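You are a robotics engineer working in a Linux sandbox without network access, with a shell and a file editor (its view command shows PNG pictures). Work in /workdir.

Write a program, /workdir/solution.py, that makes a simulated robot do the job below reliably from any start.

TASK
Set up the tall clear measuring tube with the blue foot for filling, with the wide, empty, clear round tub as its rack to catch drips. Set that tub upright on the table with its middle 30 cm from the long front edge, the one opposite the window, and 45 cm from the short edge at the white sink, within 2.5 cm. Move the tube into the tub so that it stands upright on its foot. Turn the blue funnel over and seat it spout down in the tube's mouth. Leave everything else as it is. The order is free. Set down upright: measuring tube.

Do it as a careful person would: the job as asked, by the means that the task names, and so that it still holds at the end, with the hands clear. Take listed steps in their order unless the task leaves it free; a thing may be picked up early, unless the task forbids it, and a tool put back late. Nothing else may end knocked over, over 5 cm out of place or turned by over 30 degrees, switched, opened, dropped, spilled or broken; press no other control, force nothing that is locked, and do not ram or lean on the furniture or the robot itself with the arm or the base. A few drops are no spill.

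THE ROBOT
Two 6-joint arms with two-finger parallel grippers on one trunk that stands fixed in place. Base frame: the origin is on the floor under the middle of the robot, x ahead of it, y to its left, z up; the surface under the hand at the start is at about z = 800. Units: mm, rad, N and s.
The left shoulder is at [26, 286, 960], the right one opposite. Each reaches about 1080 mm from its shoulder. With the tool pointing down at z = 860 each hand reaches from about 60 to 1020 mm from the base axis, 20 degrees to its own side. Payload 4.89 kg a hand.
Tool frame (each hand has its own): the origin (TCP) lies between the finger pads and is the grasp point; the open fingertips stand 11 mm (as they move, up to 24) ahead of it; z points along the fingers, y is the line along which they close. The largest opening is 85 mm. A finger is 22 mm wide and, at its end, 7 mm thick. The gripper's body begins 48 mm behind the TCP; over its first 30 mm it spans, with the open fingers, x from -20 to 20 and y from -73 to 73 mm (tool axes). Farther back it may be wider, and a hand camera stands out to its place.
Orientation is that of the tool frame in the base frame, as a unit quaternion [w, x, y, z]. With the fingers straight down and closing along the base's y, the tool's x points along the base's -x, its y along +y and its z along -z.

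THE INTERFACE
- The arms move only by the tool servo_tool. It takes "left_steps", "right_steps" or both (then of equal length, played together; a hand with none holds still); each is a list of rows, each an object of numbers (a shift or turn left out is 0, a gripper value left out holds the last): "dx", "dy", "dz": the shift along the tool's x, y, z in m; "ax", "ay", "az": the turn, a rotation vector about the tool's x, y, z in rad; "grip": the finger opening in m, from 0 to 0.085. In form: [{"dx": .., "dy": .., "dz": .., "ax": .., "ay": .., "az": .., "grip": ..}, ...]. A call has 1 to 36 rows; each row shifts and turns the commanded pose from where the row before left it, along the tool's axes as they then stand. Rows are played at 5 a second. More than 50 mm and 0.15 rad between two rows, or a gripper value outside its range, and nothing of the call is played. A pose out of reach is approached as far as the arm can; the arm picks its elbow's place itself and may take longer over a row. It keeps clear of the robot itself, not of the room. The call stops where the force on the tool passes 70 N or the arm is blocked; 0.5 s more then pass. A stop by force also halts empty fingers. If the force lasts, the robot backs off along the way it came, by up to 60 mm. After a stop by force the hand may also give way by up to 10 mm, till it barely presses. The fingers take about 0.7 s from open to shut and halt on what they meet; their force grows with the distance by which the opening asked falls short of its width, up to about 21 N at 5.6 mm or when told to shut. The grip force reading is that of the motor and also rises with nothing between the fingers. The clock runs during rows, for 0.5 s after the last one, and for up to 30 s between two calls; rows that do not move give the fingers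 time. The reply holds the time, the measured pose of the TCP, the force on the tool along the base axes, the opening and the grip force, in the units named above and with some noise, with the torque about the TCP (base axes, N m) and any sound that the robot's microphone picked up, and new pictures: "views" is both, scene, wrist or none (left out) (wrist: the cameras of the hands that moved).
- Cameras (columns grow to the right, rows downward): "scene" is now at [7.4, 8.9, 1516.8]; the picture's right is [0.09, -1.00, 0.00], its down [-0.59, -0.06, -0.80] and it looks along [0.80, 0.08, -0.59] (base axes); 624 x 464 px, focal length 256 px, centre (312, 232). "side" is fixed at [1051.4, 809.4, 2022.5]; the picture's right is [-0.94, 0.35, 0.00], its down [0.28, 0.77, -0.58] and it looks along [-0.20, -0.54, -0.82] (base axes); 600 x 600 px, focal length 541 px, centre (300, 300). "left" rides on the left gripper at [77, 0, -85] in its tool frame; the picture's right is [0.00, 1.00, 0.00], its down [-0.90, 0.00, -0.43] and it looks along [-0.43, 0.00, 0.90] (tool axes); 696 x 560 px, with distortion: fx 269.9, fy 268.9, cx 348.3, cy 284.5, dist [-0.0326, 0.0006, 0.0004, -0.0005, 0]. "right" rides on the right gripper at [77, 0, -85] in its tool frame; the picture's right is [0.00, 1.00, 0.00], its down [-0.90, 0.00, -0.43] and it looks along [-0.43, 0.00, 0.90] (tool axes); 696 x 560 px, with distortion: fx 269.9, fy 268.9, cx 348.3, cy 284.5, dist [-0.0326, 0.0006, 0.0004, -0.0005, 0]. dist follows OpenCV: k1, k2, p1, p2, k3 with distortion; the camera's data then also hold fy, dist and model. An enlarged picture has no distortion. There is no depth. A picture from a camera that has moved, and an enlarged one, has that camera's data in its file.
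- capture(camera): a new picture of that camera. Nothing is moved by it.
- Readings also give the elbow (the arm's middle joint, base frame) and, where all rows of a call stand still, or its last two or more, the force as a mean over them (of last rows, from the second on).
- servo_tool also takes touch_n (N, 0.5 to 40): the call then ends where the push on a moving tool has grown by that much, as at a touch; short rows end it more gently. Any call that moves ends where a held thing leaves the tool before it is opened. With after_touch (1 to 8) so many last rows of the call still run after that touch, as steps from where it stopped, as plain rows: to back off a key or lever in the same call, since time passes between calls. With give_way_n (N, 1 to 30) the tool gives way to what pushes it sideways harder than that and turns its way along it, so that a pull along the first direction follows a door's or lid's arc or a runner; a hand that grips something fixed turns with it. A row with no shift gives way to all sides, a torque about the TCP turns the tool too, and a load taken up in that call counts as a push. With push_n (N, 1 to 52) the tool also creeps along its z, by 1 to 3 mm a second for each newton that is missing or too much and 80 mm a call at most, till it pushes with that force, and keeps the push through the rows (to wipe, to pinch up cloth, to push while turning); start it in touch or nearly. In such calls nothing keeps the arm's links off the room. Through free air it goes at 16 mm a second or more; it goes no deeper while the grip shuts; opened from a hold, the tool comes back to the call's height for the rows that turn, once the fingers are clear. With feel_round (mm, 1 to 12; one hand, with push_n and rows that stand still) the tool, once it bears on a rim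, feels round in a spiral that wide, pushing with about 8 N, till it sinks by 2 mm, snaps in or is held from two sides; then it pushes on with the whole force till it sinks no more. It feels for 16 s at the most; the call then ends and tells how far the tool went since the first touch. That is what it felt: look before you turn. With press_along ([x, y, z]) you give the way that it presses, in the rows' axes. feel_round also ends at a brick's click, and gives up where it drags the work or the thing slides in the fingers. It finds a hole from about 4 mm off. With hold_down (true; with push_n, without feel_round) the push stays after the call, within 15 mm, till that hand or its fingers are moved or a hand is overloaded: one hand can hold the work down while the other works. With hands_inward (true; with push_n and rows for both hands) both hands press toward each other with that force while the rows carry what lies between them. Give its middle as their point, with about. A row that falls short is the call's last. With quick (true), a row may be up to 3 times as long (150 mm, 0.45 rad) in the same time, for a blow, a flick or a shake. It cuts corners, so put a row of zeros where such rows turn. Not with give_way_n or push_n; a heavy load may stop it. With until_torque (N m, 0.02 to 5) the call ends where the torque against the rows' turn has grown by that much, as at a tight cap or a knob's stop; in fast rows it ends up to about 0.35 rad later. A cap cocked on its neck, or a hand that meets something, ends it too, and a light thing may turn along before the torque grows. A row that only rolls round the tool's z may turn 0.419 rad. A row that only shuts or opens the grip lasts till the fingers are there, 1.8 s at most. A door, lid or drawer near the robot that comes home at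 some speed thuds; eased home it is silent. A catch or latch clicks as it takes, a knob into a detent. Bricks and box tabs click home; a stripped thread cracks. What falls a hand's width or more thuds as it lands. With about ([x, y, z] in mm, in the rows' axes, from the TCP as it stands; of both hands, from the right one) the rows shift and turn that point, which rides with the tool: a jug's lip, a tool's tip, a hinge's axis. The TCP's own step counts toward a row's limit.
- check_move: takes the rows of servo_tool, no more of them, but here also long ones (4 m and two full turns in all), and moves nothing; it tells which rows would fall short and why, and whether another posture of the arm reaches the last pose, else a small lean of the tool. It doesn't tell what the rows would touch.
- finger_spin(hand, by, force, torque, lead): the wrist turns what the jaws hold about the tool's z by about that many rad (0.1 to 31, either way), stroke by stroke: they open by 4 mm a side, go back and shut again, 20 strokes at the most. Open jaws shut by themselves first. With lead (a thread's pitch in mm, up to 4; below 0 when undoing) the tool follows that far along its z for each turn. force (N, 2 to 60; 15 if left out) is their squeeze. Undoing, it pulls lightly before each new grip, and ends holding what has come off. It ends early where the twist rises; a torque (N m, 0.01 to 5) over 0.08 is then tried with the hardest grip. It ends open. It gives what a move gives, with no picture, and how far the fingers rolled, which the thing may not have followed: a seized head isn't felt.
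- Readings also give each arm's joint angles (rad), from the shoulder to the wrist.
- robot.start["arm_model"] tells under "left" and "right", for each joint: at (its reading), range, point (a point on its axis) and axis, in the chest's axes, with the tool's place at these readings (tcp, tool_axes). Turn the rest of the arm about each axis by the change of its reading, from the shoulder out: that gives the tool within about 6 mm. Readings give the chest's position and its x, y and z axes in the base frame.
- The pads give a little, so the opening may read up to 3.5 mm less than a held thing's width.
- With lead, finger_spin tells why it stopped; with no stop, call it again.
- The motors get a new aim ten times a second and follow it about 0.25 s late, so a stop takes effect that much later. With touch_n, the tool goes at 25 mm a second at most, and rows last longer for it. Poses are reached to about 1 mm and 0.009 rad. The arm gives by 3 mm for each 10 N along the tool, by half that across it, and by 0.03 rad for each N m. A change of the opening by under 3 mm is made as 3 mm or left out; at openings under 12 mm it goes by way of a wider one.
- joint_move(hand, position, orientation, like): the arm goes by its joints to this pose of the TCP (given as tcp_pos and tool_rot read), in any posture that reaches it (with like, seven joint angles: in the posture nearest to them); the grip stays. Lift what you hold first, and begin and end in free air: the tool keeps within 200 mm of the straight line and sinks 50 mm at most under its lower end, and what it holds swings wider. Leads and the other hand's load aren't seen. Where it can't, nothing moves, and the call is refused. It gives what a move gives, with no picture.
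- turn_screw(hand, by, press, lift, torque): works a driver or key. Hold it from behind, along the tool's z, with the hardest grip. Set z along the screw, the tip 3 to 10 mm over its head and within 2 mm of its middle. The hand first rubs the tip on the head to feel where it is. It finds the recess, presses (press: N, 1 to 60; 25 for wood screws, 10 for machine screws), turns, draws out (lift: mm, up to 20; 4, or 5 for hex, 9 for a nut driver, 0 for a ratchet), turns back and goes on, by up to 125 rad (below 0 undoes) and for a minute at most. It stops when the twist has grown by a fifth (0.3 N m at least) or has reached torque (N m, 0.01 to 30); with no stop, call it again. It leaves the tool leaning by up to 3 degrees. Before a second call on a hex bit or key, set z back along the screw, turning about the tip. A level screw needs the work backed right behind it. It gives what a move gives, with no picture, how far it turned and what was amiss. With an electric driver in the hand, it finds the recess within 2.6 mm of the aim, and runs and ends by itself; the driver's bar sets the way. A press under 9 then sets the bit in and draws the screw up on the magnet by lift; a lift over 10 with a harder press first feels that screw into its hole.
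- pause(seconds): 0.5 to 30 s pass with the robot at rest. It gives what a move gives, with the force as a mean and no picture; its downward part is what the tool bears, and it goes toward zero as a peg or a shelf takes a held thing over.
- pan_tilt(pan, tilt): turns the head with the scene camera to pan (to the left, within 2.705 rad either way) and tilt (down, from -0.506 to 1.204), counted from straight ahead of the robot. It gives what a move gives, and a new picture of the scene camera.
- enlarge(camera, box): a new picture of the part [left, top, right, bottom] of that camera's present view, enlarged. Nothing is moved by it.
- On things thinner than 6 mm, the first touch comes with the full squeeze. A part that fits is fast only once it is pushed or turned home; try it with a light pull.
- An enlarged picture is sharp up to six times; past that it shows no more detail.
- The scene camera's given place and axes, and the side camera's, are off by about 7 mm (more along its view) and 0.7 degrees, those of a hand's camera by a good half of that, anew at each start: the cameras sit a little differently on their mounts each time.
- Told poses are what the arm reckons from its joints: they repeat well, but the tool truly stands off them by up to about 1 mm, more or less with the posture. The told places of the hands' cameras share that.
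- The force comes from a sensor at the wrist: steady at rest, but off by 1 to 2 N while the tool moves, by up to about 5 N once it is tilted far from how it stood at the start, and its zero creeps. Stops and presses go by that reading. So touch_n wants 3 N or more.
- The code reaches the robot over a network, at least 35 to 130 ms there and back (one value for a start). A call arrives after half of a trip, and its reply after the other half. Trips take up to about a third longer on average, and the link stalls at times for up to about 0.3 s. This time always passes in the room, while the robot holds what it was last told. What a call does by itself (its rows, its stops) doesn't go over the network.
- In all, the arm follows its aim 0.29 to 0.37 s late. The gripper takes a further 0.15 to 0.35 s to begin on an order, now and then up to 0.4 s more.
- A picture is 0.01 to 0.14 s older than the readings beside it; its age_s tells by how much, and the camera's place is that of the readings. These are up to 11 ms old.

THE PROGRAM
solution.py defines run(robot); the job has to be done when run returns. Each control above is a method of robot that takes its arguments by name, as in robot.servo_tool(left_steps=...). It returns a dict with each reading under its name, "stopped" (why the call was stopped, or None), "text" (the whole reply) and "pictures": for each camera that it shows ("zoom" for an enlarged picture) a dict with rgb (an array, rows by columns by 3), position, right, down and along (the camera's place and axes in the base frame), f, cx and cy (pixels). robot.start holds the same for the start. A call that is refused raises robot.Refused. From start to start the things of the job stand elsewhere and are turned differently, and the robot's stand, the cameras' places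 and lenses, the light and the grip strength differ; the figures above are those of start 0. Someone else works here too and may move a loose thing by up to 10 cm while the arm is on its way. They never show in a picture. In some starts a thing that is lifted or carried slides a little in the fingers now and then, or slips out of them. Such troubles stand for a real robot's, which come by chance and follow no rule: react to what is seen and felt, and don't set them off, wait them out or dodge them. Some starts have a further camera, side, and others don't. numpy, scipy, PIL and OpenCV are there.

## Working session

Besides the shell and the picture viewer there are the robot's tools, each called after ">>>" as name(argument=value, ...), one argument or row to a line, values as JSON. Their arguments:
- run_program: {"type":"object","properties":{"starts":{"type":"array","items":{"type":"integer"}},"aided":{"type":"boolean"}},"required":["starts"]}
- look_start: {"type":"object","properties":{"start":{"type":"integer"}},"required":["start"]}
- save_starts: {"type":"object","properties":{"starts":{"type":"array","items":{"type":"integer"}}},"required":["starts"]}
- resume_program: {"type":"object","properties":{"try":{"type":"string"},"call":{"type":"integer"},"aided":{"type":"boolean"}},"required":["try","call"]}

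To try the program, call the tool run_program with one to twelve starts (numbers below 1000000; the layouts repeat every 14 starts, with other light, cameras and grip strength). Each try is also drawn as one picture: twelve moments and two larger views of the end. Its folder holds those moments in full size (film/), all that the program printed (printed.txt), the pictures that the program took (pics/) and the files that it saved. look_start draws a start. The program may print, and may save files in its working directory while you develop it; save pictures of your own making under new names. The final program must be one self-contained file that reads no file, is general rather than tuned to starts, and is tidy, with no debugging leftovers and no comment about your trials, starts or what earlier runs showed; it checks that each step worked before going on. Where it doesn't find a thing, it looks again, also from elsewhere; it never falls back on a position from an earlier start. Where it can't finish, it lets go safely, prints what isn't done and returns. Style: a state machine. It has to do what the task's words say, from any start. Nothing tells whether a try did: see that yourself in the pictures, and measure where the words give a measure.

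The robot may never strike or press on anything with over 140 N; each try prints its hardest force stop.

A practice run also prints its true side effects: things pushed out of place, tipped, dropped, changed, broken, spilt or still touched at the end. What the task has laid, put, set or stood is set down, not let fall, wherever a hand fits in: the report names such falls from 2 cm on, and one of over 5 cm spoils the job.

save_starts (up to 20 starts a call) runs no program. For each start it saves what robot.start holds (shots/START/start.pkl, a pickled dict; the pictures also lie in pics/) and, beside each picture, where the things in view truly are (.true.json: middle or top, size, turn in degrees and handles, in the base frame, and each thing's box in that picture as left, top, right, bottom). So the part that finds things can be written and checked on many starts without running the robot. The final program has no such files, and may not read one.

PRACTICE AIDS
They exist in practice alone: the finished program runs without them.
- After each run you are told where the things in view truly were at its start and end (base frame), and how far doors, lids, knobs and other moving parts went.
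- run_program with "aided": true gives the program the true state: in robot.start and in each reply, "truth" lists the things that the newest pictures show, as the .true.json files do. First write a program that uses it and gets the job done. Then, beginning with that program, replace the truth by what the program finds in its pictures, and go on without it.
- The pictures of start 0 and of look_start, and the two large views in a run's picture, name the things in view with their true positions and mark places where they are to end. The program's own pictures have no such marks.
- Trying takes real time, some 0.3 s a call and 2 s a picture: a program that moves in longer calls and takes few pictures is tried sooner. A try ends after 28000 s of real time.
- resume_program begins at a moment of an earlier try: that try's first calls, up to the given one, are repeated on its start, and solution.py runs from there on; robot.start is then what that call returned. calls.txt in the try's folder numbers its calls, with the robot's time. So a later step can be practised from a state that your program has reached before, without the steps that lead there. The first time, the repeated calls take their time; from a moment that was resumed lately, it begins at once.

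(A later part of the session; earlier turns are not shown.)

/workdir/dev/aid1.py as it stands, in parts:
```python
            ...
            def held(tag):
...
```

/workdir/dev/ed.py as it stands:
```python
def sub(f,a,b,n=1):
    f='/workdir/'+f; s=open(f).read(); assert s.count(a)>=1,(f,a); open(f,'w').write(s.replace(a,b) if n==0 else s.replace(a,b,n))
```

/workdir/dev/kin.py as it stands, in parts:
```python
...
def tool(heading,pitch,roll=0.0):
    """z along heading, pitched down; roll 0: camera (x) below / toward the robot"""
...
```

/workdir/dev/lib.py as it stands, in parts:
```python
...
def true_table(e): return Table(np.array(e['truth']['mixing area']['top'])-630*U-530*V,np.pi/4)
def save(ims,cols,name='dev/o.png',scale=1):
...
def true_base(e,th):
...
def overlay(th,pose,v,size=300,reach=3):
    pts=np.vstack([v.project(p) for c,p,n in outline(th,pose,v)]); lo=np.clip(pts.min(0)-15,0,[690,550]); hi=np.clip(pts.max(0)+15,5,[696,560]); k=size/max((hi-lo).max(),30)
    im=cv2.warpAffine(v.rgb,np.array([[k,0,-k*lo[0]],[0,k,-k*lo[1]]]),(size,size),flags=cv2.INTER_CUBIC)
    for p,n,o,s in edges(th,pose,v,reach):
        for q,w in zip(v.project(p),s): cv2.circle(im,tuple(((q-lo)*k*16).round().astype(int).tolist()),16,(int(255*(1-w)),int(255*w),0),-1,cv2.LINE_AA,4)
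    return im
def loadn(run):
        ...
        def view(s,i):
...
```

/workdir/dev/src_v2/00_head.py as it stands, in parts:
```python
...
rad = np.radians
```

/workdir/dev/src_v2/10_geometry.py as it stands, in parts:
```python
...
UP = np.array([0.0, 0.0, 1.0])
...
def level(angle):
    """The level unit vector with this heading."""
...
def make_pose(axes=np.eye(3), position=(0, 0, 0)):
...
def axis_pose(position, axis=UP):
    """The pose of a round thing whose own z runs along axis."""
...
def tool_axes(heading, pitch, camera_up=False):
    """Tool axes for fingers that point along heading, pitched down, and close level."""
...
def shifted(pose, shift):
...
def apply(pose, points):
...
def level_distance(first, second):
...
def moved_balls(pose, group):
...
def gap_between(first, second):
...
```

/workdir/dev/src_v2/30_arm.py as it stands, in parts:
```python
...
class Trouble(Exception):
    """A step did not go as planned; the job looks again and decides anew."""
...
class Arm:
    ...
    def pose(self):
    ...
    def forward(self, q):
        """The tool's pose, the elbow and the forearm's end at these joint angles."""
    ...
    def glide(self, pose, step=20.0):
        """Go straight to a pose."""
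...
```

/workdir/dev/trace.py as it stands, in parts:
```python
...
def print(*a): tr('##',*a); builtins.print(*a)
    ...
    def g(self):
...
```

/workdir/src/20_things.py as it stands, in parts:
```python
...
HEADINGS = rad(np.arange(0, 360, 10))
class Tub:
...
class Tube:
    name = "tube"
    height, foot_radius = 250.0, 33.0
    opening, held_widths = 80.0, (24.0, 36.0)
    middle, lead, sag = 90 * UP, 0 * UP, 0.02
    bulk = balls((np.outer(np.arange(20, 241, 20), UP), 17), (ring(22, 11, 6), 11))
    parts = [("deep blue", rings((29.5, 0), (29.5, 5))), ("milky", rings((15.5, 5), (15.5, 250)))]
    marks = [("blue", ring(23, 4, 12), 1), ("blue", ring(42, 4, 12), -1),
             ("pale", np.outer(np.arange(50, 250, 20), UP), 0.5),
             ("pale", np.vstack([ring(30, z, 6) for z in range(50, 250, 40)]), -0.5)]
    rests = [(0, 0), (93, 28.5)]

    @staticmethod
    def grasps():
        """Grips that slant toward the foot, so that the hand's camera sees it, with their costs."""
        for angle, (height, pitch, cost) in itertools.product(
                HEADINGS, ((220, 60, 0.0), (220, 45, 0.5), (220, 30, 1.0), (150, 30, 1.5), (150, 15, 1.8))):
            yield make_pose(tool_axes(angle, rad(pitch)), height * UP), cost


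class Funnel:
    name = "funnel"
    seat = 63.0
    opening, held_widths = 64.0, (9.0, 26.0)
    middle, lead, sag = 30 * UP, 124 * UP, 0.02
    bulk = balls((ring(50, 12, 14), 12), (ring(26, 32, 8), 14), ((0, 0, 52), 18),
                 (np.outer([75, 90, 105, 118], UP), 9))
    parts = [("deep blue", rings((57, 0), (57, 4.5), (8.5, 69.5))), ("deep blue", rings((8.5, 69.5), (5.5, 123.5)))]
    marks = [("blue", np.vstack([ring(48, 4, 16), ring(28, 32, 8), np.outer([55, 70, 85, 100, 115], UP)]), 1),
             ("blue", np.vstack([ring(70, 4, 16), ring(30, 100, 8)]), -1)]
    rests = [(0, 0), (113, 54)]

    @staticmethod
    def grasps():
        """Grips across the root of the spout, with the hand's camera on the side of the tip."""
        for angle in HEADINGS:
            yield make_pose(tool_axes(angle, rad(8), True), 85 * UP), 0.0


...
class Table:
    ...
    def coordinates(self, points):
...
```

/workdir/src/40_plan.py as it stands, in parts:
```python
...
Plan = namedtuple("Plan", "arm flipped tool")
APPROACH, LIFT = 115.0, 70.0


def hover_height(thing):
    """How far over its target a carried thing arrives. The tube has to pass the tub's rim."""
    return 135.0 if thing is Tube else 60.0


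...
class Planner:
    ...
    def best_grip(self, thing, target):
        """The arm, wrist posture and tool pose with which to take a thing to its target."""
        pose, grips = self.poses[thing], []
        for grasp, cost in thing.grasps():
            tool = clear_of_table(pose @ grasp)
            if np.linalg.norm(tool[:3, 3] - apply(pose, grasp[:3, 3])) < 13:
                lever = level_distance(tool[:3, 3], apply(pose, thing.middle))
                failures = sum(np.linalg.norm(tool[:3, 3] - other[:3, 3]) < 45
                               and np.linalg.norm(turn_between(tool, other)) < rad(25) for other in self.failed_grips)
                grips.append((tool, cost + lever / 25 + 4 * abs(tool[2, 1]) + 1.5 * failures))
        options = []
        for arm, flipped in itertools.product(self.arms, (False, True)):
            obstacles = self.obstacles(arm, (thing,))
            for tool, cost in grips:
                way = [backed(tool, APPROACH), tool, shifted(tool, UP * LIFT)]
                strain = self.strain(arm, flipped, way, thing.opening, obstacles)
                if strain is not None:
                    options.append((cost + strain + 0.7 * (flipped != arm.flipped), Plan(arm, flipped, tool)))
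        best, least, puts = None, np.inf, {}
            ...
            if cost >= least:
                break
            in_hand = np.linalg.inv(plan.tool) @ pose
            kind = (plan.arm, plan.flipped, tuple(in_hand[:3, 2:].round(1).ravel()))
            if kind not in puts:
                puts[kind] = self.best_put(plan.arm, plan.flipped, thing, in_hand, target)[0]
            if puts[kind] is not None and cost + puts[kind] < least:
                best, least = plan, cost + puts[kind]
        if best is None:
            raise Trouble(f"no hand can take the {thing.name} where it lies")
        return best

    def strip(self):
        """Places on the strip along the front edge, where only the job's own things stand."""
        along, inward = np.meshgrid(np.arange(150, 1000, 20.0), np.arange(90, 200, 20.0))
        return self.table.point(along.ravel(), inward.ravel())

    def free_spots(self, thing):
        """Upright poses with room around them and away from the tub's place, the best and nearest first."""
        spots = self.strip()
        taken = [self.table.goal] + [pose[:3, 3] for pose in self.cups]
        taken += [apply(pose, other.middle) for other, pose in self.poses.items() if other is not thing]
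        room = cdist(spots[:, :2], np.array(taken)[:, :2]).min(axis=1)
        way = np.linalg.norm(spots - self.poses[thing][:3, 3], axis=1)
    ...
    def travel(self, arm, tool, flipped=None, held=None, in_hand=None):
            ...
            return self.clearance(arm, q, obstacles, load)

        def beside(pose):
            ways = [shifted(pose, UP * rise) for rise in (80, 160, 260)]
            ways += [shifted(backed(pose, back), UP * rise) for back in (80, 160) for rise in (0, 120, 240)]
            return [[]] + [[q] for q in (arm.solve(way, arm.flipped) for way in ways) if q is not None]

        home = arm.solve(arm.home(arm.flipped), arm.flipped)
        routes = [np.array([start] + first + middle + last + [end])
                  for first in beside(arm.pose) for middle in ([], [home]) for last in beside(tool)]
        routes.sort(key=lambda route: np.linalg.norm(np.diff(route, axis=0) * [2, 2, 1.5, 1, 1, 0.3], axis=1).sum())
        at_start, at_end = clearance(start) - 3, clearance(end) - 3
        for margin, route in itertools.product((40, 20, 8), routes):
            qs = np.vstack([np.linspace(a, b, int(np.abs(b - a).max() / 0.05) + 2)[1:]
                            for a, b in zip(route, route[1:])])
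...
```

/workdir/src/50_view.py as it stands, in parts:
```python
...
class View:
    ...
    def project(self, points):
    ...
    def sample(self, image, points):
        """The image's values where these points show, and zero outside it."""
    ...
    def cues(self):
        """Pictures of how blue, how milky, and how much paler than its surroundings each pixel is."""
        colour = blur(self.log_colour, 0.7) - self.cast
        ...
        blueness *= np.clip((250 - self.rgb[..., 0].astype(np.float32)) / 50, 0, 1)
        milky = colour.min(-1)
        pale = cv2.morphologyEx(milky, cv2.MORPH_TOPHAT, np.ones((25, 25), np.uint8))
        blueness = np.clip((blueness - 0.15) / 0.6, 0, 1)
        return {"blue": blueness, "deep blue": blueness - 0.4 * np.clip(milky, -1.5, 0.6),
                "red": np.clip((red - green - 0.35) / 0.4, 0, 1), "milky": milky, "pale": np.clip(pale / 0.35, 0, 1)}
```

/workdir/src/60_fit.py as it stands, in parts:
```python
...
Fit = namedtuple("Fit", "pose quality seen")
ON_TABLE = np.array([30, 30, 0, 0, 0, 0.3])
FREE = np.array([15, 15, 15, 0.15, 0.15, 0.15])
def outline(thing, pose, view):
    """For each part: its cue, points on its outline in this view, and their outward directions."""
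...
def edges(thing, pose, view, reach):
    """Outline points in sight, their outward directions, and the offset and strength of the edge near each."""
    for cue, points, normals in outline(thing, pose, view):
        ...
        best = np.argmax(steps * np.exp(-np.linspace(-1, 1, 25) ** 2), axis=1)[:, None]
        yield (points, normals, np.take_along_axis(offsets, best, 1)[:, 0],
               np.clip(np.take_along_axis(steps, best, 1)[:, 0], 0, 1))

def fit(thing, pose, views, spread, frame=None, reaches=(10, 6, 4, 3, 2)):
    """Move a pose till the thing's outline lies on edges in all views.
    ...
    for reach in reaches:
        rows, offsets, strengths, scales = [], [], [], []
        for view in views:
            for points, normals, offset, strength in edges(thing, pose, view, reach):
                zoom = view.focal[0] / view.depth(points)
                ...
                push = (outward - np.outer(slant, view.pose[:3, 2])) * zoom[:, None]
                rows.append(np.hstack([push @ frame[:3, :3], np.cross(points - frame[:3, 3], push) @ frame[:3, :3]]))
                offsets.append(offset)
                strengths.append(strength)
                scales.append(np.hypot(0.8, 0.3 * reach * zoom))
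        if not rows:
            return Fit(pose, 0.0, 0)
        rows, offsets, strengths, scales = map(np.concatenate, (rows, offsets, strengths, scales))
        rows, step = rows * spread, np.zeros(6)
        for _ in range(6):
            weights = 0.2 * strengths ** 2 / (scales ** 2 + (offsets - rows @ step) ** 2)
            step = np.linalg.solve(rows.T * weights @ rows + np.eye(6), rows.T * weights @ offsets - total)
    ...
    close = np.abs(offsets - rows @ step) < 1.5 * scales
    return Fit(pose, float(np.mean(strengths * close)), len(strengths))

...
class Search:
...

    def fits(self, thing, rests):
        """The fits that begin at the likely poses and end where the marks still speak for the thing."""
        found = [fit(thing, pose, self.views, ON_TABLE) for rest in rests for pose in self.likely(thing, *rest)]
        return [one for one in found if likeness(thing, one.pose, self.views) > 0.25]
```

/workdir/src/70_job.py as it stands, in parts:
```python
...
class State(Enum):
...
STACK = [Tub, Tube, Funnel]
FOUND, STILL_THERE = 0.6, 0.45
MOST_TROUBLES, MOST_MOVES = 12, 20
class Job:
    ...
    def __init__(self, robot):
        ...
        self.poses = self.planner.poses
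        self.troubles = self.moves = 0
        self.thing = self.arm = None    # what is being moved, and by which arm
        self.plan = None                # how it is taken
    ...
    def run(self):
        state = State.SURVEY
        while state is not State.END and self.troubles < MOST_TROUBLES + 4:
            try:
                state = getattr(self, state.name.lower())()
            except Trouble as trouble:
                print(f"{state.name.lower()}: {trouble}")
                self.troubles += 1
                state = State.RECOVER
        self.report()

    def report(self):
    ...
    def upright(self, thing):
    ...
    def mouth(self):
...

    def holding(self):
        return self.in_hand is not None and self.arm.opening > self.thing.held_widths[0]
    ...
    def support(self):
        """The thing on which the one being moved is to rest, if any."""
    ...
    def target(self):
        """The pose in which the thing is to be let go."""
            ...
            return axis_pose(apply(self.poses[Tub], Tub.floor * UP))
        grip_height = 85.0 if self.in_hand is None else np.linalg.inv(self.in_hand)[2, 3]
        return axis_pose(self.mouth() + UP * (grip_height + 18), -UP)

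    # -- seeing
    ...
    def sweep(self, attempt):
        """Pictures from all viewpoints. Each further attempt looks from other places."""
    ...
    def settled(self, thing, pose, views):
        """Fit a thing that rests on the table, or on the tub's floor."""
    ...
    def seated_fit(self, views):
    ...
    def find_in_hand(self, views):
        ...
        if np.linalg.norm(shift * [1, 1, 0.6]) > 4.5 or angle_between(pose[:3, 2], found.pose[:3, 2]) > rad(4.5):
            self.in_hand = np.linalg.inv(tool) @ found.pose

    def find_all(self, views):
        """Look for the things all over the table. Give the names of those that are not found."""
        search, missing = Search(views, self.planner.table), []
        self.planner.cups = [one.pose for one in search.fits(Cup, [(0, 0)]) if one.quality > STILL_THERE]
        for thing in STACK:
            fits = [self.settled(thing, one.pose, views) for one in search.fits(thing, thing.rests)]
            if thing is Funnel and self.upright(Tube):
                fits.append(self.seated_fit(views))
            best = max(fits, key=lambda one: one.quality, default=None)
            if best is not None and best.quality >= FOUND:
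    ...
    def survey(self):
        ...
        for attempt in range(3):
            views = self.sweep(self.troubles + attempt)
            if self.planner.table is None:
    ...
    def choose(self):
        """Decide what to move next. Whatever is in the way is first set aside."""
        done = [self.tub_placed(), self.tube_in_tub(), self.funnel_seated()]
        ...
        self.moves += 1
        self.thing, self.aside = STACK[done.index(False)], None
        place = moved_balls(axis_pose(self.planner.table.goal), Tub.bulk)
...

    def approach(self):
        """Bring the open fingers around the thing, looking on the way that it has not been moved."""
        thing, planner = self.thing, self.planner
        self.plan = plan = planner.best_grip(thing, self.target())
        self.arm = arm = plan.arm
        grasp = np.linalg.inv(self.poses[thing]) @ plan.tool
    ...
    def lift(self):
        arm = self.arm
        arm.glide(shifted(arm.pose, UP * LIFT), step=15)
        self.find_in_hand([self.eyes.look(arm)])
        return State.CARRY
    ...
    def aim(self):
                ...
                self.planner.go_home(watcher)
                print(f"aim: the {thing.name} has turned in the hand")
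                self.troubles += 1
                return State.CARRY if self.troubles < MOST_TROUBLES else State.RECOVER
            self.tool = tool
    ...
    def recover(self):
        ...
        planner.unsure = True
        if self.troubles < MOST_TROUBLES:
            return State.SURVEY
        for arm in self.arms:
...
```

```bash
cd /workdir && for s in 30 34; do sed -n '/dropped/,/tube is not seen/p' runs/016_start$s/trace.txt | grep "truth\|poses\|^[a-z]" | sed 's/array//g; s/  */ /g' | cut -c1-170;  grep -A28 "tube is not seen" runs/016_start$s/trace.txt | grep "truth tub" | head -3; done
cat > dev/t27.py <<'E'
exec(open('dev/lib.py').read())
ims=[]
log=loadn('runs/016_start30'); p=axis_pose([836,-104,804])
for i in range(69,77): ims.append(overlay(Tube,p,log.view(i),380))
ims.append(cv2.resize(log.view(63).rgb,(380,306)))
log=loadn('runs/016_start34'); ims.append(cv2.resize(log.view(51).rgb,(380,306)))
save(ims,5)
E
python3 dev/t27.py
```

```text
recover_funnel call 128 t 227.3 ('left', True, 0.0)
survey_funnel call 132 t 235.3 None
 poses [('tub', ([812.8, -87.3, 800. ]), 0), ('tube', ([813.2, -87. , 804. ]), 0), ('funnel', ([736. , -1.8, 800. ]), 0)] goal [812.6 -87.3 800. ] cups 1
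choose_funnel call 152 t 273.7 None
approach_funnel call 152 t 273.7 None
grip_funnel call 165 t 297.4 ('left', True, 64.0)
lift_funnel call 166 t 299.7 ('left', True, 18.0)
 truth tub [826.0, -98.0, 847.0] yaw 177.0 tilt 1 [799.0, 895.0]
 truth tube [826.0, -98.0, 930.0] yaw 47.0 tilt 1 [804.0, 1055.0]
 truth funnel [725.0, -3.0, 932.0] yaw -176.0 tilt 0 [870.0, 995.0]
 truth funnel [724.0, -3.0, 932.0] yaw -176.0 tilt 0 [870.0, 995.0]
carry_funnel call 168 t 301.9 ('left', True, 18.0)
 truth tub [834.0, -103.0, 846.0] yaw 175.0 tilt 0 [800.0, 892.0]
 truth tube [835.0, -104.0, 929.0] yaw 45.0 tilt 0 [804.0, 1054.0]
 truth funnel [817.0, -78.0, 1156.0] yaw 70.0 tilt 179 [1093.0, 1219.0]
aim_funnel call 169 t 310.0 ('left', True, 18.0)
recover_funnel call 94 t 158.5 ('left', False, 0.0)
survey_funnel call 98 t 167.3 None
 poses [('tub', ([776.1, -53.3, 800. ]), 0), ('tube', ([777.5, -52.7, 804. ]), 0), ('funnel', ([688.2, 200. , 800. ]), 0)] goal [776.4 -54.4 800. ] cups 1
choose_funnel call 117 t 204.4 None
approach_funnel call 117 t 204.4 None
grip_funnel call 130 t 230.7 ('right', True, 63.8)
 truth funnel [681.0, 193.0, 863.0] yaw -131.0 tilt 0 [800.0, 925.0]
lift_funnel call 131 t 232.8 ('right', True, 17.9)
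 truth funnel [681.0, 193.0, 933.0] yaw -131.0 tilt 0 [870.0, 996.0]
carry_funnel call 133 t 234.9 ('right', True, 17.9)
 truth funnel [765.0, -59.0, 1153.0] yaw -148.0 tilt 175 [1084.0, 1222.0]
aim_funnel call 134 t 242.7 ('right', True, 17.9)
```

View /workdir/dev/o.png

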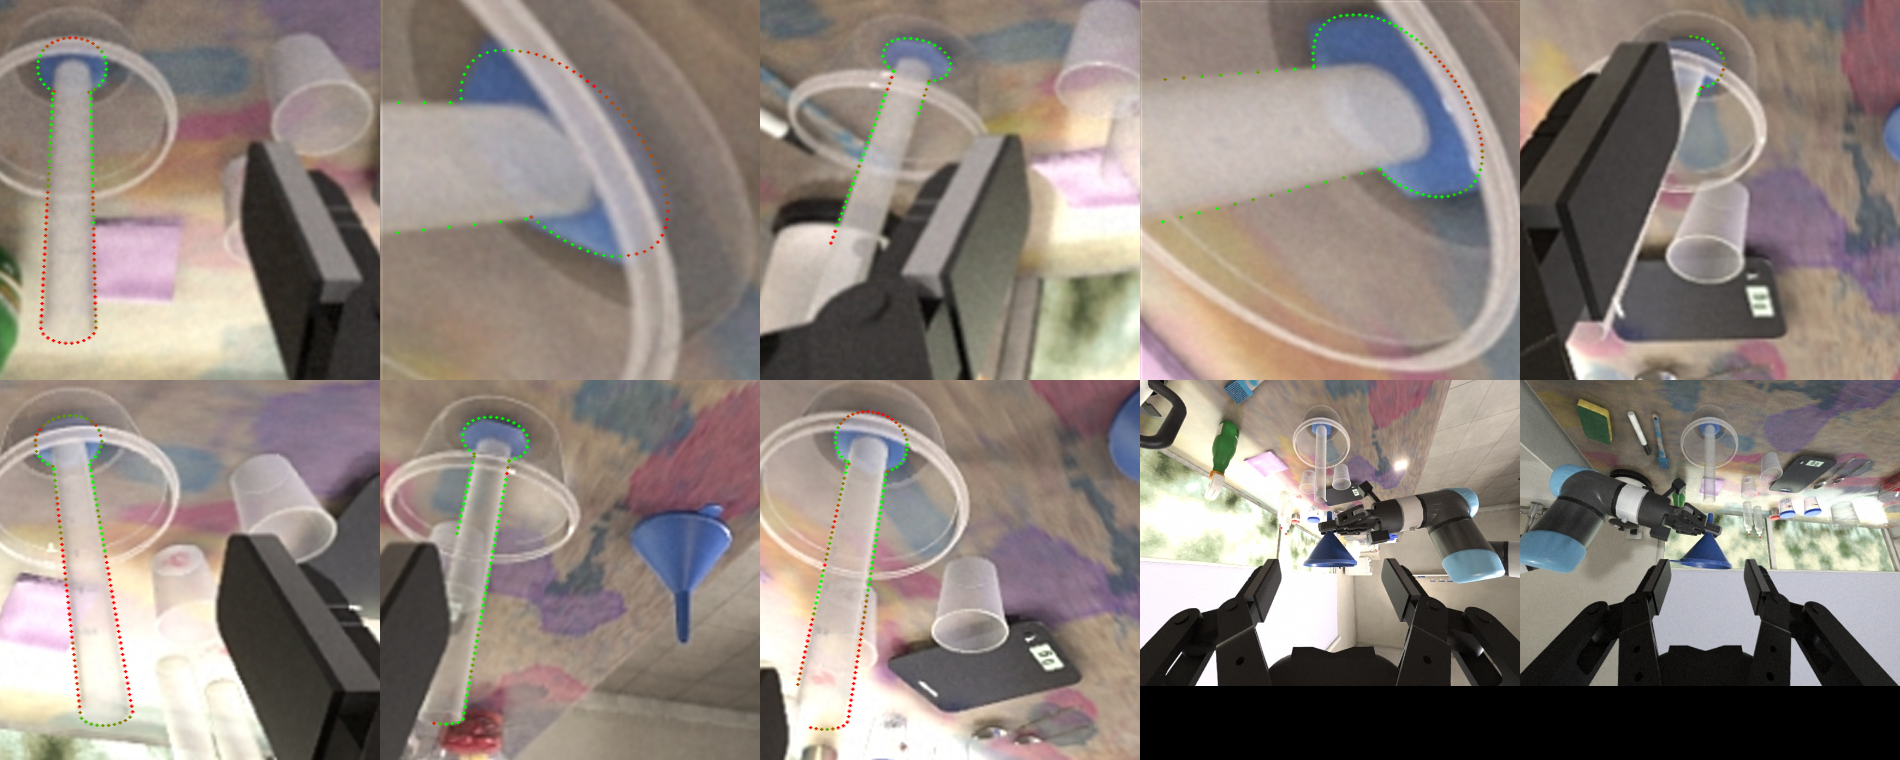

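```bash
cd /workdir && cat > dev/t28.py <<'E'
exec(open('dev/lib.py').read())
D={Tube:[],Tub:[]}
for r in ['016_start30','016_start34','014_start15','016_start36','015_start25','016_start31']:
    log=loadn('runs/'+r)
    for i,e in enumerate(log):
        if i>90 or not e['tag'].endswith('funnel') or not e['tag'].startswith(('survey','aim','inspect')) or e['cam']==e['holder']: continue
        v=log.view(i)
        for th in D:
            c,_=true_base(e,th); p=fit(th,axis_pose(c),[v],ON_TABLE/15).pose
            for cue,pts,n in outline(th,p,v):
                if cue!='milky' or not len(pts): continue
                ok=v.sample(v.free,pts[None])[0]>.99; px=v.project(pts)[ok]; n=n[ok]
                if ok.any(): D[th].append(np.column_stack([cv2.remap(v.cues['milky'],(px+s*n)[None].astype('f4'),None,1)[0] for s in (-2,2.5)]))
        del e['view']
for th,d in D.items():
    d=np.vstack(d); print(th.name)
    for lo in np.arange(-.8,1.2,.2):
        s=d[(d[:,1]>lo)&(d[:,1]<lo+.2)]
        if len(s): print('  %.1f'%lo,len(s),(np.percentile(s[:,0]-s[:,1],[10,50,90])*100).round())
E
python3 dev/t28.py
```

```text
tube
  -0.8 147 [ 55.  80. 102.]
  -0.6 261 [38. 59. 75.]
  -0.4 724 [27. 42. 60.]
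  -0.2 1869 [13. 28. 41.]
  -0.0 2608 [ 4. 16. 28.]
  0.2 1516 [-10.   4.  15.]
  0.4 1039 [-23. -11.  -0.]
  0.6 225 [-26. -18.  -4.]
tub
  -0.8 127 [57. 64. 82.]
  -0.6 406 [45. 56. 69.]
  -0.4 2036 [31. 45. 56.]
  -0.2 4027 [20. 34. 43.]
  -0.0 2947 [ 8. 22. 34.]
  0.2 880 [-2.  6. 26.]
  0.4 184 [-14.  -6.   6.]
```

```bash
cd /workdir && cat > dev/t29.py <<'E'
exec(open('dev/lib.py').read())
res={}
for r in ['016_start30','016_start34','014_start15','016_start36','015_start25','016_start31','014_start22','014_start20','015_start21','014_start16']:
    log=loadn('runs/'+r); T=true_table(log[0]); groups=[]
    for i,e in enumerate(log[:100]):
        k=e['tag'].split('_')[0]
        if groups and groups[-1][0]==e['tag'] and k in('survey','inspect') and len(groups[-1][1])<8: groups[-1][1].append(i)
        elif k in('survey','inspect') or (k=='aim' and e['cam']!=e['holder']) or e['tag'] in('approach_tub','approach_tube'): groups.append((e['tag'],[i]))
    for tag,ix in groups:
        e=log[ix[-1]]; vs=[log.view(i) for i in ix]; k=tag.split('_')[0]
        for th in (Tub,Tube):
            if k=='approach' and tag!='approach_'+th.name or k=='aim' and (tag.endswith(th.name) or tag=='aim_tub'or (tag=='aim_funnel' and th is Tub)) or (tag=='inspect_tub' and th is Tube): continue
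            c,t=true_base(e,th)
            if t['tilt']>2: continue
            f=fit(th,axis_pose(c+[2,2,0]),vs,ON_TABLE); g=fit(th,axis_pose(c+50*level(len(ix)+ix[0])),vs,ON_TABLE)
            res.setdefault((th.name,k,bool(c[2]>802)),[]).append([f.quality*100,level_distance(f.pose[:3,3],c),g.quality*100*(level_distance(g.pose[:3,3],c)>12)])
        for i in ix: del log[i]['view']
for k,v in sorted(res.items()):
    v=np.array(v); print(k,len(v),'q',np.percentile(v[:,0],[0,10,50]).round(),'err',np.percentile(v[:,1],[50,90,100]),'false',np.percentile(v[:,2],[50,90,100]).round())
E
python3 dev/t29.py > /tmp/a.txt &
sleep 3
python3 - <<'E'
exec(open('dev/ed.py').read())
sub('src/50_view.py','''        milky = colour.min(-1)
        pale = cv2.morphologyEx(milky,''','''        light = colour.min(-1)
        pale = cv2.morphologyEx(light,''')
sub('src/50_view.py','np.clip(milky, -1.5, 0.6)','np.clip(light, -1.5, 0.6)')
sub('src/50_view.py','"milky": milky, "pale"','"milky": -np.abs(light - 0.4),\n                "pale"')
sub('src/50_view.py','''"""Pictures of how blue, how milky, and how much paler than its surroundings each pixel is."""''','''"""Pictures of how blue or red each pixel is, how near to the grey of clear plastic, and how much
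        paler than its surroundings."""''')
sub('src/60_fit.py','''    """Outline points in sight, their outward directions, and the offset and strength of the edge near each."""''','''    """Outline points in sight, their outward directions, the offset and strength of the edge near each,
    and how well an edge could show there against what lies behind."""''')
sub('src/60_fit.py','''        yield (points, normals, np.take_along_axis(offsets, best, 1)[:, 0],
               np.clip(np.take_along_axis(steps, best, 1)[:, 0], 0, 1))''','''        contrast = np.clip(-outer[:, 18:].mean(1) / 0.35, 0.15, 1) if cue == "milky" else np.ones(len(points))
        yield (points, normals, np.take_along_axis(offsets, best, 1)[:, 0],
               np.clip(np.take_along_axis(steps, best, 1)[:, 0], 0, 1), contrast)''')
sub('src/60_fit.py','''        rows, offsets, strengths, scales = [], [], [], []
        for view in views:
            for points, normals, offset, strength in edges(thing, pose, view, reach):''','''        found = []
        for view in views:
            for points, normals, offsets, strengths, contrasts in edges(thing, pose, view, reach):''')
sub('src/60_fit.py','''                rows.append(np.hstack([push @ frame[:3, :3], np.cross(points - frame[:3, 3], push) @ frame[:3, :3]]))
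                offsets.append(offset)
                strengths.append(strength)
                scales.append(np.hypot(0.8, 0.3 * reach * zoom))
        if not rows:
            return Fit(pose, 0.0, 0)
        rows, offsets, strengths, scales = map(np.concatenate, (rows, offsets, strengths, scales))
''','''                rows = np.hstack([push @ frame[:3, :3], np.cross(points - frame[:3, 3], push) @ frame[:3, :3]])
                found.append((rows, offsets, strengths, contrasts, np.hypot(0.8, 0.3 * reach * zoom)))
        if not found:
            return Fit(pose, 0.0, 0)
        rows, offsets, strengths, contrasts, scales = map(np.concatenate, zip(*found))
''')
sub('src/60_fit.py','weights = 0.2 * strengths ** 2','weights = 0.2 * contrasts * strengths ** 2')
sub('src/60_fit.py','float(np.mean(strengths * close))','float(np.average(strengths * close, weights=contrasts))')
sub('dev/lib.py','for p,n,o,s in edges','for p,n,o,s,_ in edges')
E
python3 dev/t29.py > /tmp/b.txt; wait; cat /tmp/a.txt; echo; cat /tmp/b.txt
```

```text
('tub', 'aim', False) 26 q [51. 86. 90.] err [1.7 2.7 3.2] false [29. 47. 50.]
('tub', 'approach', False) 68 q [ 82.  93. 100.] err [1.4 2.3 3.7] false [20. 32. 45.]
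('tub', 'inspect', False) 34 q [62. 92. 95.] err [1.6 2.3 2.9] false [21. 26. 28.]
('tub', 'survey', False) 28 q [91. 92. 94.] err [1.1 1.7 2.1] false [27. 30. 34.]
('tube', 'aim', True) 22 q [42. 46. 78.] err [2.6 6.  8.7] false [22. 63. 82.]
('tube', 'approach', False) 60 q [69. 75. 88.] err [1.4 2.1 2.5] false [19. 33. 59.]
('tube', 'approach', True) 10 q [51. 53. 65.] err [1.4 2.  2.5] false [19. 24. 25.]
('tube', 'inspect', False) 2 q [86. 87. 89.] err [1.3 1.8 2. ] false [16. 17. 17.]
('tube', 'inspect', True) 19 q [51. 55. 58.] err [1.7 2.2 3.1] false [30. 37. 39.]
('tube', 'survey', False) 12 q [74. 74. 82.] err [1.3 1.9 2.1] false [18. 22. 24.]
('tube', 'survey', True) 16 q [58. 66. 68.] err [1.3 1.6 1.8] false [21. 24. 25.]

('tub', 'aim', False) 26 q [80. 87. 93.] err [1.7 2.7 3.2] false [30. 49. 50.]
('tub', 'approach', False) 68 q [ 86.  96. 100.] err [1.4 2.3 3.7] false [22. 37. 51.]
('tub', 'inspect', False) 34 q [79. 95. 96.] err [1.6 2.3 2.9] false [22. 26. 30.]
('tub', 'survey', False) 28 q [95. 96. 97.] err [1.  1.7 2.1] false [29. 32. 40.]
('tube', 'aim', True) 22 q [52. 56. 78.] err [2.4 3.9 4.3] false [24. 64. 82.]
('tube', 'approach', False) 60 q [83. 86. 92.] err [1.4 2.1 2.5] false [19. 33. 61.]
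('tube', 'approach', True) 10 q [69. 76. 82.] err [1.4 2.  2.3] false [16. 25. 27.]
('tube', 'inspect', False) 2 q [92. 92. 94.] err [1.3 1.8 2. ] false [16. 16. 16.]
('tube', 'inspect', True) 19 q [60. 62. 67.] err [1.5 2.1 3.1] false [33. 42. 43.]
('tube', 'survey', False) 12 q [85. 85. 90.] err [1.2 1.9 2.1] false [20. 24. 27.]
('tube', 'survey', True) 16 q [72. 76. 81.] err [1.3 1.6 1.8] false [23. 27. 28.]
```

```bash
cd /workdir && python3 - <<'E'
exec(open('dev/ed.py').read())
f='src/20_things.py'
sub(f,"opening, held_widths = 80.0, (24.0, 36.0)","opening, held_widths = 64.0, (24.0, 36.0)")
sub(f,"rests = [(0, 0), (93, 28.5)]","rests = [(0, 0), (93, 28.5), (80, 29), (62, 27), (46, 23)]")
sub(f,'''        """Grips that slant toward the foot, so that the hand's camera sees it, with their costs."""
        for angle, (height, pitch, cost) in itertools.product(
                HEADINGS, ((220, 60, 0.0), (220, 45, 0.5), (220, 30, 1.0), (150, 30, 1.5), (150, 15, 1.8))):
            yield make_pose(tool_axes(angle, rad(pitch)), height * UP), cost
''','''        """Grips with their costs. The best slant toward the foot, so that the hand's camera sees it."""
        kinds = ((200, 45, False, 0.0), (220, 60, False, 0.7), (200, 30, False, 1.0), (150, 30, False, 1.5),
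                 (180, 10, False, 2.0), (150, 0, True, 2.5), (100, 30, True, 2.5), (100, 10, True, 2.5),
                 (180, -15, True, 3.0))
        for angle, (height, pitch, camera_up, cost) in itertools.product(HEADINGS, kinds):
            yield make_pose(tool_axes(angle, rad(pitch), camera_up), height * UP), cost
''')
sub(f,'''        for angle in HEADINGS:
            yield make_pose(tool_axes(angle, rad(8), True), 85 * UP), 0.0''','''        for angle, (pitch, cost) in itertools.product(HEADINGS, ((8, 0.0), (20, 1.5), (-10, 2.0), (-25, 3.0))):
            yield make_pose(tool_axes(angle, rad(pitch), True), Funnel.grip_height * UP), cost''')
sub(f,"    seat = 63.0\n","    seat, grip_height = 63.0, 85.0\n")
f='src/40_plan.py'
sub(f,"return 135.0 if thing is Tube else 60.0","return 140.0 if thing is Tube else 60.0")
sub(f,'''        if best is None:
            raise Trouble(f"no hand can take the {thing.name} where it lies")
        return best
''','''        return best

    def way_up(self, arm, thing):
        """The lift for a thing just gripped: straight up, or slanting away from a close neighbour."""
        load, obstacles = moved_balls(self.poses[thing], thing.bulk), self.obstacles(arm, (thing,))

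        def merit(lift):
            swept = np.vstack([load + np.append(share * lift, 0) for share in (0.25, 0.5, 0.75, 1)])
            return min(gap_between(swept, obstacles), 8) - 0.05 * np.linalg.norm(lift[:2])

        lifts = [LIFT * UP + aside * level(heading) for aside in (0, 15, 30) for heading in HEADINGS[::3]]
        return max(lifts, key=merit)
''')
sub(f,'''"""The arm, wrist posture and tool pose with which to take a thing to its target."""''','''"""The arm, wrist posture and tool pose with which to take a thing to its target, or None."""''')
sub(f,'''                grips.append((tool, cost + lever / 25 + 4 * abs(tool[2, 1]) + 1.5 * failures))
''','''                in_clutter = max(0.0, self.table.coordinates(tool[:3, 3])[1] - STRIP_DEPTH)
                grips.append((tool, cost + lever / 25 + 4 * abs(tool[2, 1]) + 1.5 * failures + in_clutter / 60))
''')
sub(f,"APPROACH, LIFT = 115.0, 70.0\n","APPROACH, LIFT = 115.0, 70.0\nSTRIP_DEPTH = 270.0\n")
sub(f,"np.arange(90, 200, 20.0))","np.arange(90, STRIP_DEPTH - 70, 20.0))")
sub(f,"for rise in (80, 160, 260)]","for rise in (40, 70, 110, 160, 260)]")
sub(f,'''        routes = [np.array([start] + first + middle + last + [end])
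                  for first in beside(arm.pose) for middle in ([], [home]) for last in beside(tool)]
''','''        halfway = arm.forward((start + end) / 2)[0]
        middles = [[], [home]] + (beside(halfway)[1:] if held else [])
        routes = [np.array([start] + first + middle + last + [end])
                  for first in beside(arm.pose) for middle in middles for last in beside(tool)]
''')
f='src/70_job.py'
sub(f,"grip_height = 85.0 if self.in_hand is None else np.linalg.inv(self.in_hand)[2, 3]\n        return axis_pose(self.mouth() + UP * (grip_height + 18), -UP)\n","""return axis_pose(self.mouth() + UP * (self.grip_height() + 18), -UP)

    def grip_height(self):
        \"\"\"How far from its wide end the funnel is held.\"\"\"
        return Funnel.grip_height if self.in_hand is None else np.linalg.inv(self.in_hand)[2, 3]
""")
sub(f,'''            self.in_hand = np.linalg.inv(tool) @ found.pose
''','''            self.in_hand = np.linalg.inv(tool) @ found.pose
        if self.support() is Tube and self.grip_height() > Funnel.grip_height + 13:
            raise Trouble("the funnel has slid, and too little of its spout is free")
''')
sub(f,'''            fits = [self.settled(thing, one.pose, views) for one in search.fits(thing, thing.rests)]
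            if thing is Funnel and self.upright(Tube):
                fits.append(self.seated_fit(views))
''','''            fits = [self.settled(thing, one.pose, views) for one in search.fits(thing, thing.rests[:1], ON_TABLE)]
            if thing is Funnel and self.upright(Tube):
                fits.append(self.seated_fit(views))
            if all(one.quality < FOUND + 0.1 for one in fits):
                fits += search.fits(thing, thing.rests[1:], FREE)
''')
sub(f,"search.fits(Cup, [(0, 0)])","search.fits(Cup, [(0, 0)], ON_TABLE)")
sub('src/60_fit.py',"def fits(self, thing, rests):","def fits(self, thing, rests, spread):")
sub('src/60_fit.py',"fit(thing, pose, self.views, ON_TABLE) for rest","fit(thing, pose, self.views, spread) for rest")
sub(f,"        arm.glide(shifted(arm.pose, UP * LIFT), step=15)\n","        arm.glide(shifted(arm.pose, self.planner.way_up(arm, self.thing)), step=15)\n")
sub(f,'''        """Decide what to move next. Whatever is in the way is first set aside."""''','''        """Decide what to move next, and how. What is in the way or lies awkwardly is first set aside."""''')
s=open('/workdir/'+f).read()
a=s.index("        self.thing, self.aside = STACK[done.index(False)], None"); b=s.index("    def approach")
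s=s[:a]+'''        thing = STACK[done.index(False)]
        in_the_way = [other for other in STACK[:done.index(False):-1] if self.hinders(other, thing)]
        self.thing = in_the_way[0] if in_the_way else thing
        for self.aside in ([] if in_the_way else [None]) + self.planner.free_spots(self.thing)[:60:12]:
            self.plan = self.planner.best_grip(self.thing, self.target())
            if self.plan:
                return State.APPROACH
        raise Trouble(f"no hand can take the {self.thing.name} where it lies")

'''+s[b:]
open('/workdir/'+f,'w').write(s)
sub(f,'''    def holding(self):''','''    def hinders(self, other, thing):
        """Whether one thing has to go before another can be brought to its place."""
        pose, place = self.poses[other], moved_balls(axis_pose(self.planner.table.goal), Tub.bulk)
        return (level_distance(apply(pose, other.middle), self.poses[Tub][:3, 3]) < 75
                or thing is Tub and gap_between(moved_balls(pose, other.bulk), place) < 12)

    def holding(self):''')
sub(f,'''        thing, planner = self.thing, self.planner
        self.plan = plan = planner.best_grip(thing, self.target())
''','''        thing, planner, plan = self.thing, self.planner, self.plan
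''')
# troubles as a list
sub(f,"        self.troubles = self.moves = 0\n","        self.troubles, self.moves = [], 0\n")
sub(f,'''        while state is not State.END and self.troubles < MOST_TROUBLES + 4:
            try:
                state = getattr(self, state.name.lower())()
            except Trouble as trouble:
                print(f"{state.name.lower()}: {trouble}")
                self.troubles += 1
                state = State.RECOVER
        self.report()
''','''        while state is not State.END and len(self.troubles) < MOST_TROUBLES + 4:
            try:
                state = getattr(self, state.name.lower())()
            except Trouble as trouble:
                self.note(f"{state.name.lower()}: {trouble}")
                state = State.RECOVER
        self.report()

    def note(self, trouble):
        print(trouble)
        self.troubles.append(trouble)

    def hopeless(self):
        return len(self.troubles) >= MOST_TROUBLES or any(self.troubles.count(one) >= 5 for one in self.troubles)
''')
sub(f,"self.sweep(self.troubles + attempt)","self.sweep(len(self.troubles) + attempt)")
sub(f,'''                print(f"aim: the {thing.name} has turned in the hand")
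                self.troubles += 1
                return State.CARRY if self.troubles < MOST_TROUBLES else State.RECOVER''','''                self.note(f"aim: the {thing.name} has turned in the hand")
                return State.RECOVER if self.hopeless() else State.CARRY''')
sub(f,"        if self.troubles < MOST_TROUBLES:\n","        if not self.hopeless():\n")
E
python3 dev/sim.py | cut -c1-200
```

```text
0 ['grip:lu p82 c-0', 'grip:lu p45 c-45', 'grip:lu p8 c82']  tub in77..300 z70 len363 tube in182..300 z148 len415 funnel in80..348 z397 len687 [] Done: th 5
1 ['grip:lu p82 c-0', 'grip:lu p45 c-45', 'grip:lu p8 c82']  tub in117..300 z70 len344 tube in114..300 z152 len460 funnel in105..341 z397 len658 [] Done: th 4
2 ['grip:lu p82 c-0', 'grip:lu p45 c-45', 'grip:lu p8 c82']  tub in169..300 z144 len529 tube in108..300 z151 len549 funnel in104..352 z397 len683 [] Done: th 7
3 ['grip:lu p82 c-0', 'grip:lu p45 c-45', 'grip:lu p8 c82']  tub in75..300 z144 len662 tube in114..300 z150 len505 funnel in105..346 z397 len659 [] Done: th 8
4 ['grip:lu p82 c-0', 'grip:lu p45 c-45', 'grip:lu p8 c82']  tub in50..300 z104 len494 tube in66..300 z153 len562 funnel in106..358 z427 len681 [] Done: th 9
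5 ['grip:lu p82 c-0', 'grip:lu p45 c-45', 'grip:lu p8 c82']  tub in101..300 z143 len534 tube in217..300 z147 len439 funnel in106..348 z397 len662 [] Done: th 6
6 ['grip:lu p82 c-0', 'grip:lu p45 c-45', 'grip:lu p8 c82']  tub in188..300 z144 len440 tube in197..300 z147 len497 funnel in57..355 z427 len735 [] Done: th 5
7 ['grip:lu p54 c35', 'slide', 'grip:lu p82 c-0', 'grip:ru p45 c-45', 'grip:lf p20 c70']  tub in90..300 z224 len766 tube in185..300 z144 len502 funnel in151..300 z362 len525 [] Done: th 6
8 ['grip:lu p82 c-0', 'grip:ru p45 c-45', 'grip:lu p8 c82']  tub in165..300 z144 len582 tube in140..300 z150 len372 funnel in61..350 z397 len699 [] Done: th 4
9 ['grip:lu p82 c-0', 'grip:lu p45 c-45', 'grip:lu p8 c82']  tub in92..300 z105 len469 tube in246..300 z146 len429 funnel in58..352 z427 len723 [] Done: th 4
10 ['grip:ru p82 c-0', 'grip:lu p45 c-45', 'grip:lu p8 c82']  tub in267..300 z70 len152 tube in171..300 z178 len394 funnel in68..361 z427 len756 [] Done: th 5
11 ['grip:lu p54 c35', 'slide', 'grip:lu p82 c-0', 'grip:lu p45 c-45', 'grip:lf p8 c82']  tub in90..300 z143 len716 tube in133..300 z167 len388 funnel in76..300 z397 len582 [] Done: th 5
12 ['grip:lu p82 c-0', 'grip:lu p45 c-45', 'grip:lu p8 c82']  tub in155..300 z145 len549 tube in191..300 z148 len497 funnel in70..341 z397 len645 [] Done: th 4
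13 ['grip:lu p82 c0', 'grip:lu p45 c-45', 'grip:lu p8 c82']  tub in135..300 z144 len562 tube in161..300 z148 len439 funnel in109..361 z427 len735 [] Done: th 4
```

```bash
cd /workdir && ls && ls src dev && wc -l src/*.py && cat dev/build.sh
```

```text
__pycache__
dev
pics
runs
shots
solution.py
src
start0
dev:
aid1.py
build.sh
col.pkl
e1.py
e2.py
ed.py
exp1.py
inject.py
kin.py
lib.py
meas.py
mont.py
mv.py
o.png
sc_a.png
sc_b.png
sc_c.png
side.png
sim.py
sim2.py
src_v1
src_v2
summ.py
t1.py
t10.py
t11.py
t12.py
t13.py
t14.py
t15.py
t16.py
t17.py
t18.py
t19.py
t2.py
t20.py
t21.py
t22.py
t23.py
t24.py
t25.py
t26.py
t27.py
t28.py
t29.py
t3.py
t4.py
t5.py
t6.py
t7.py
t8.py
t9.py
tab.py
tr.sh
trace.py
v.py
z.png

src:
00_head.py
10_geometry.py
20_things.py
30_arm.py
40_plan.py
50_view.py
55_table.py
60_fit.py
70_job.py
   16 src/00_head.py
   99 src/10_geometry.py
  109 src/20_things.py
  193 src/30_arm.py
  220 src/40_plan.py
  106 src/50_view.py
  123 src/55_table.py
  153 src/60_fit.py
  427 src/70_job.py
 1446 total
#!/bin/sh
cd /workdir
if [ "$1" = dev ]; then cat src/*.py dev/trace.py > solution.py
elif [ "$1" = drop ]; then cat src/*.py dev/trace.py dev/inject.py > solution.py; echo "DROPS=[$2]" >> solution.py
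else cat src/*.py > solution.py; fi
python3 -m py_compile solution.py
```

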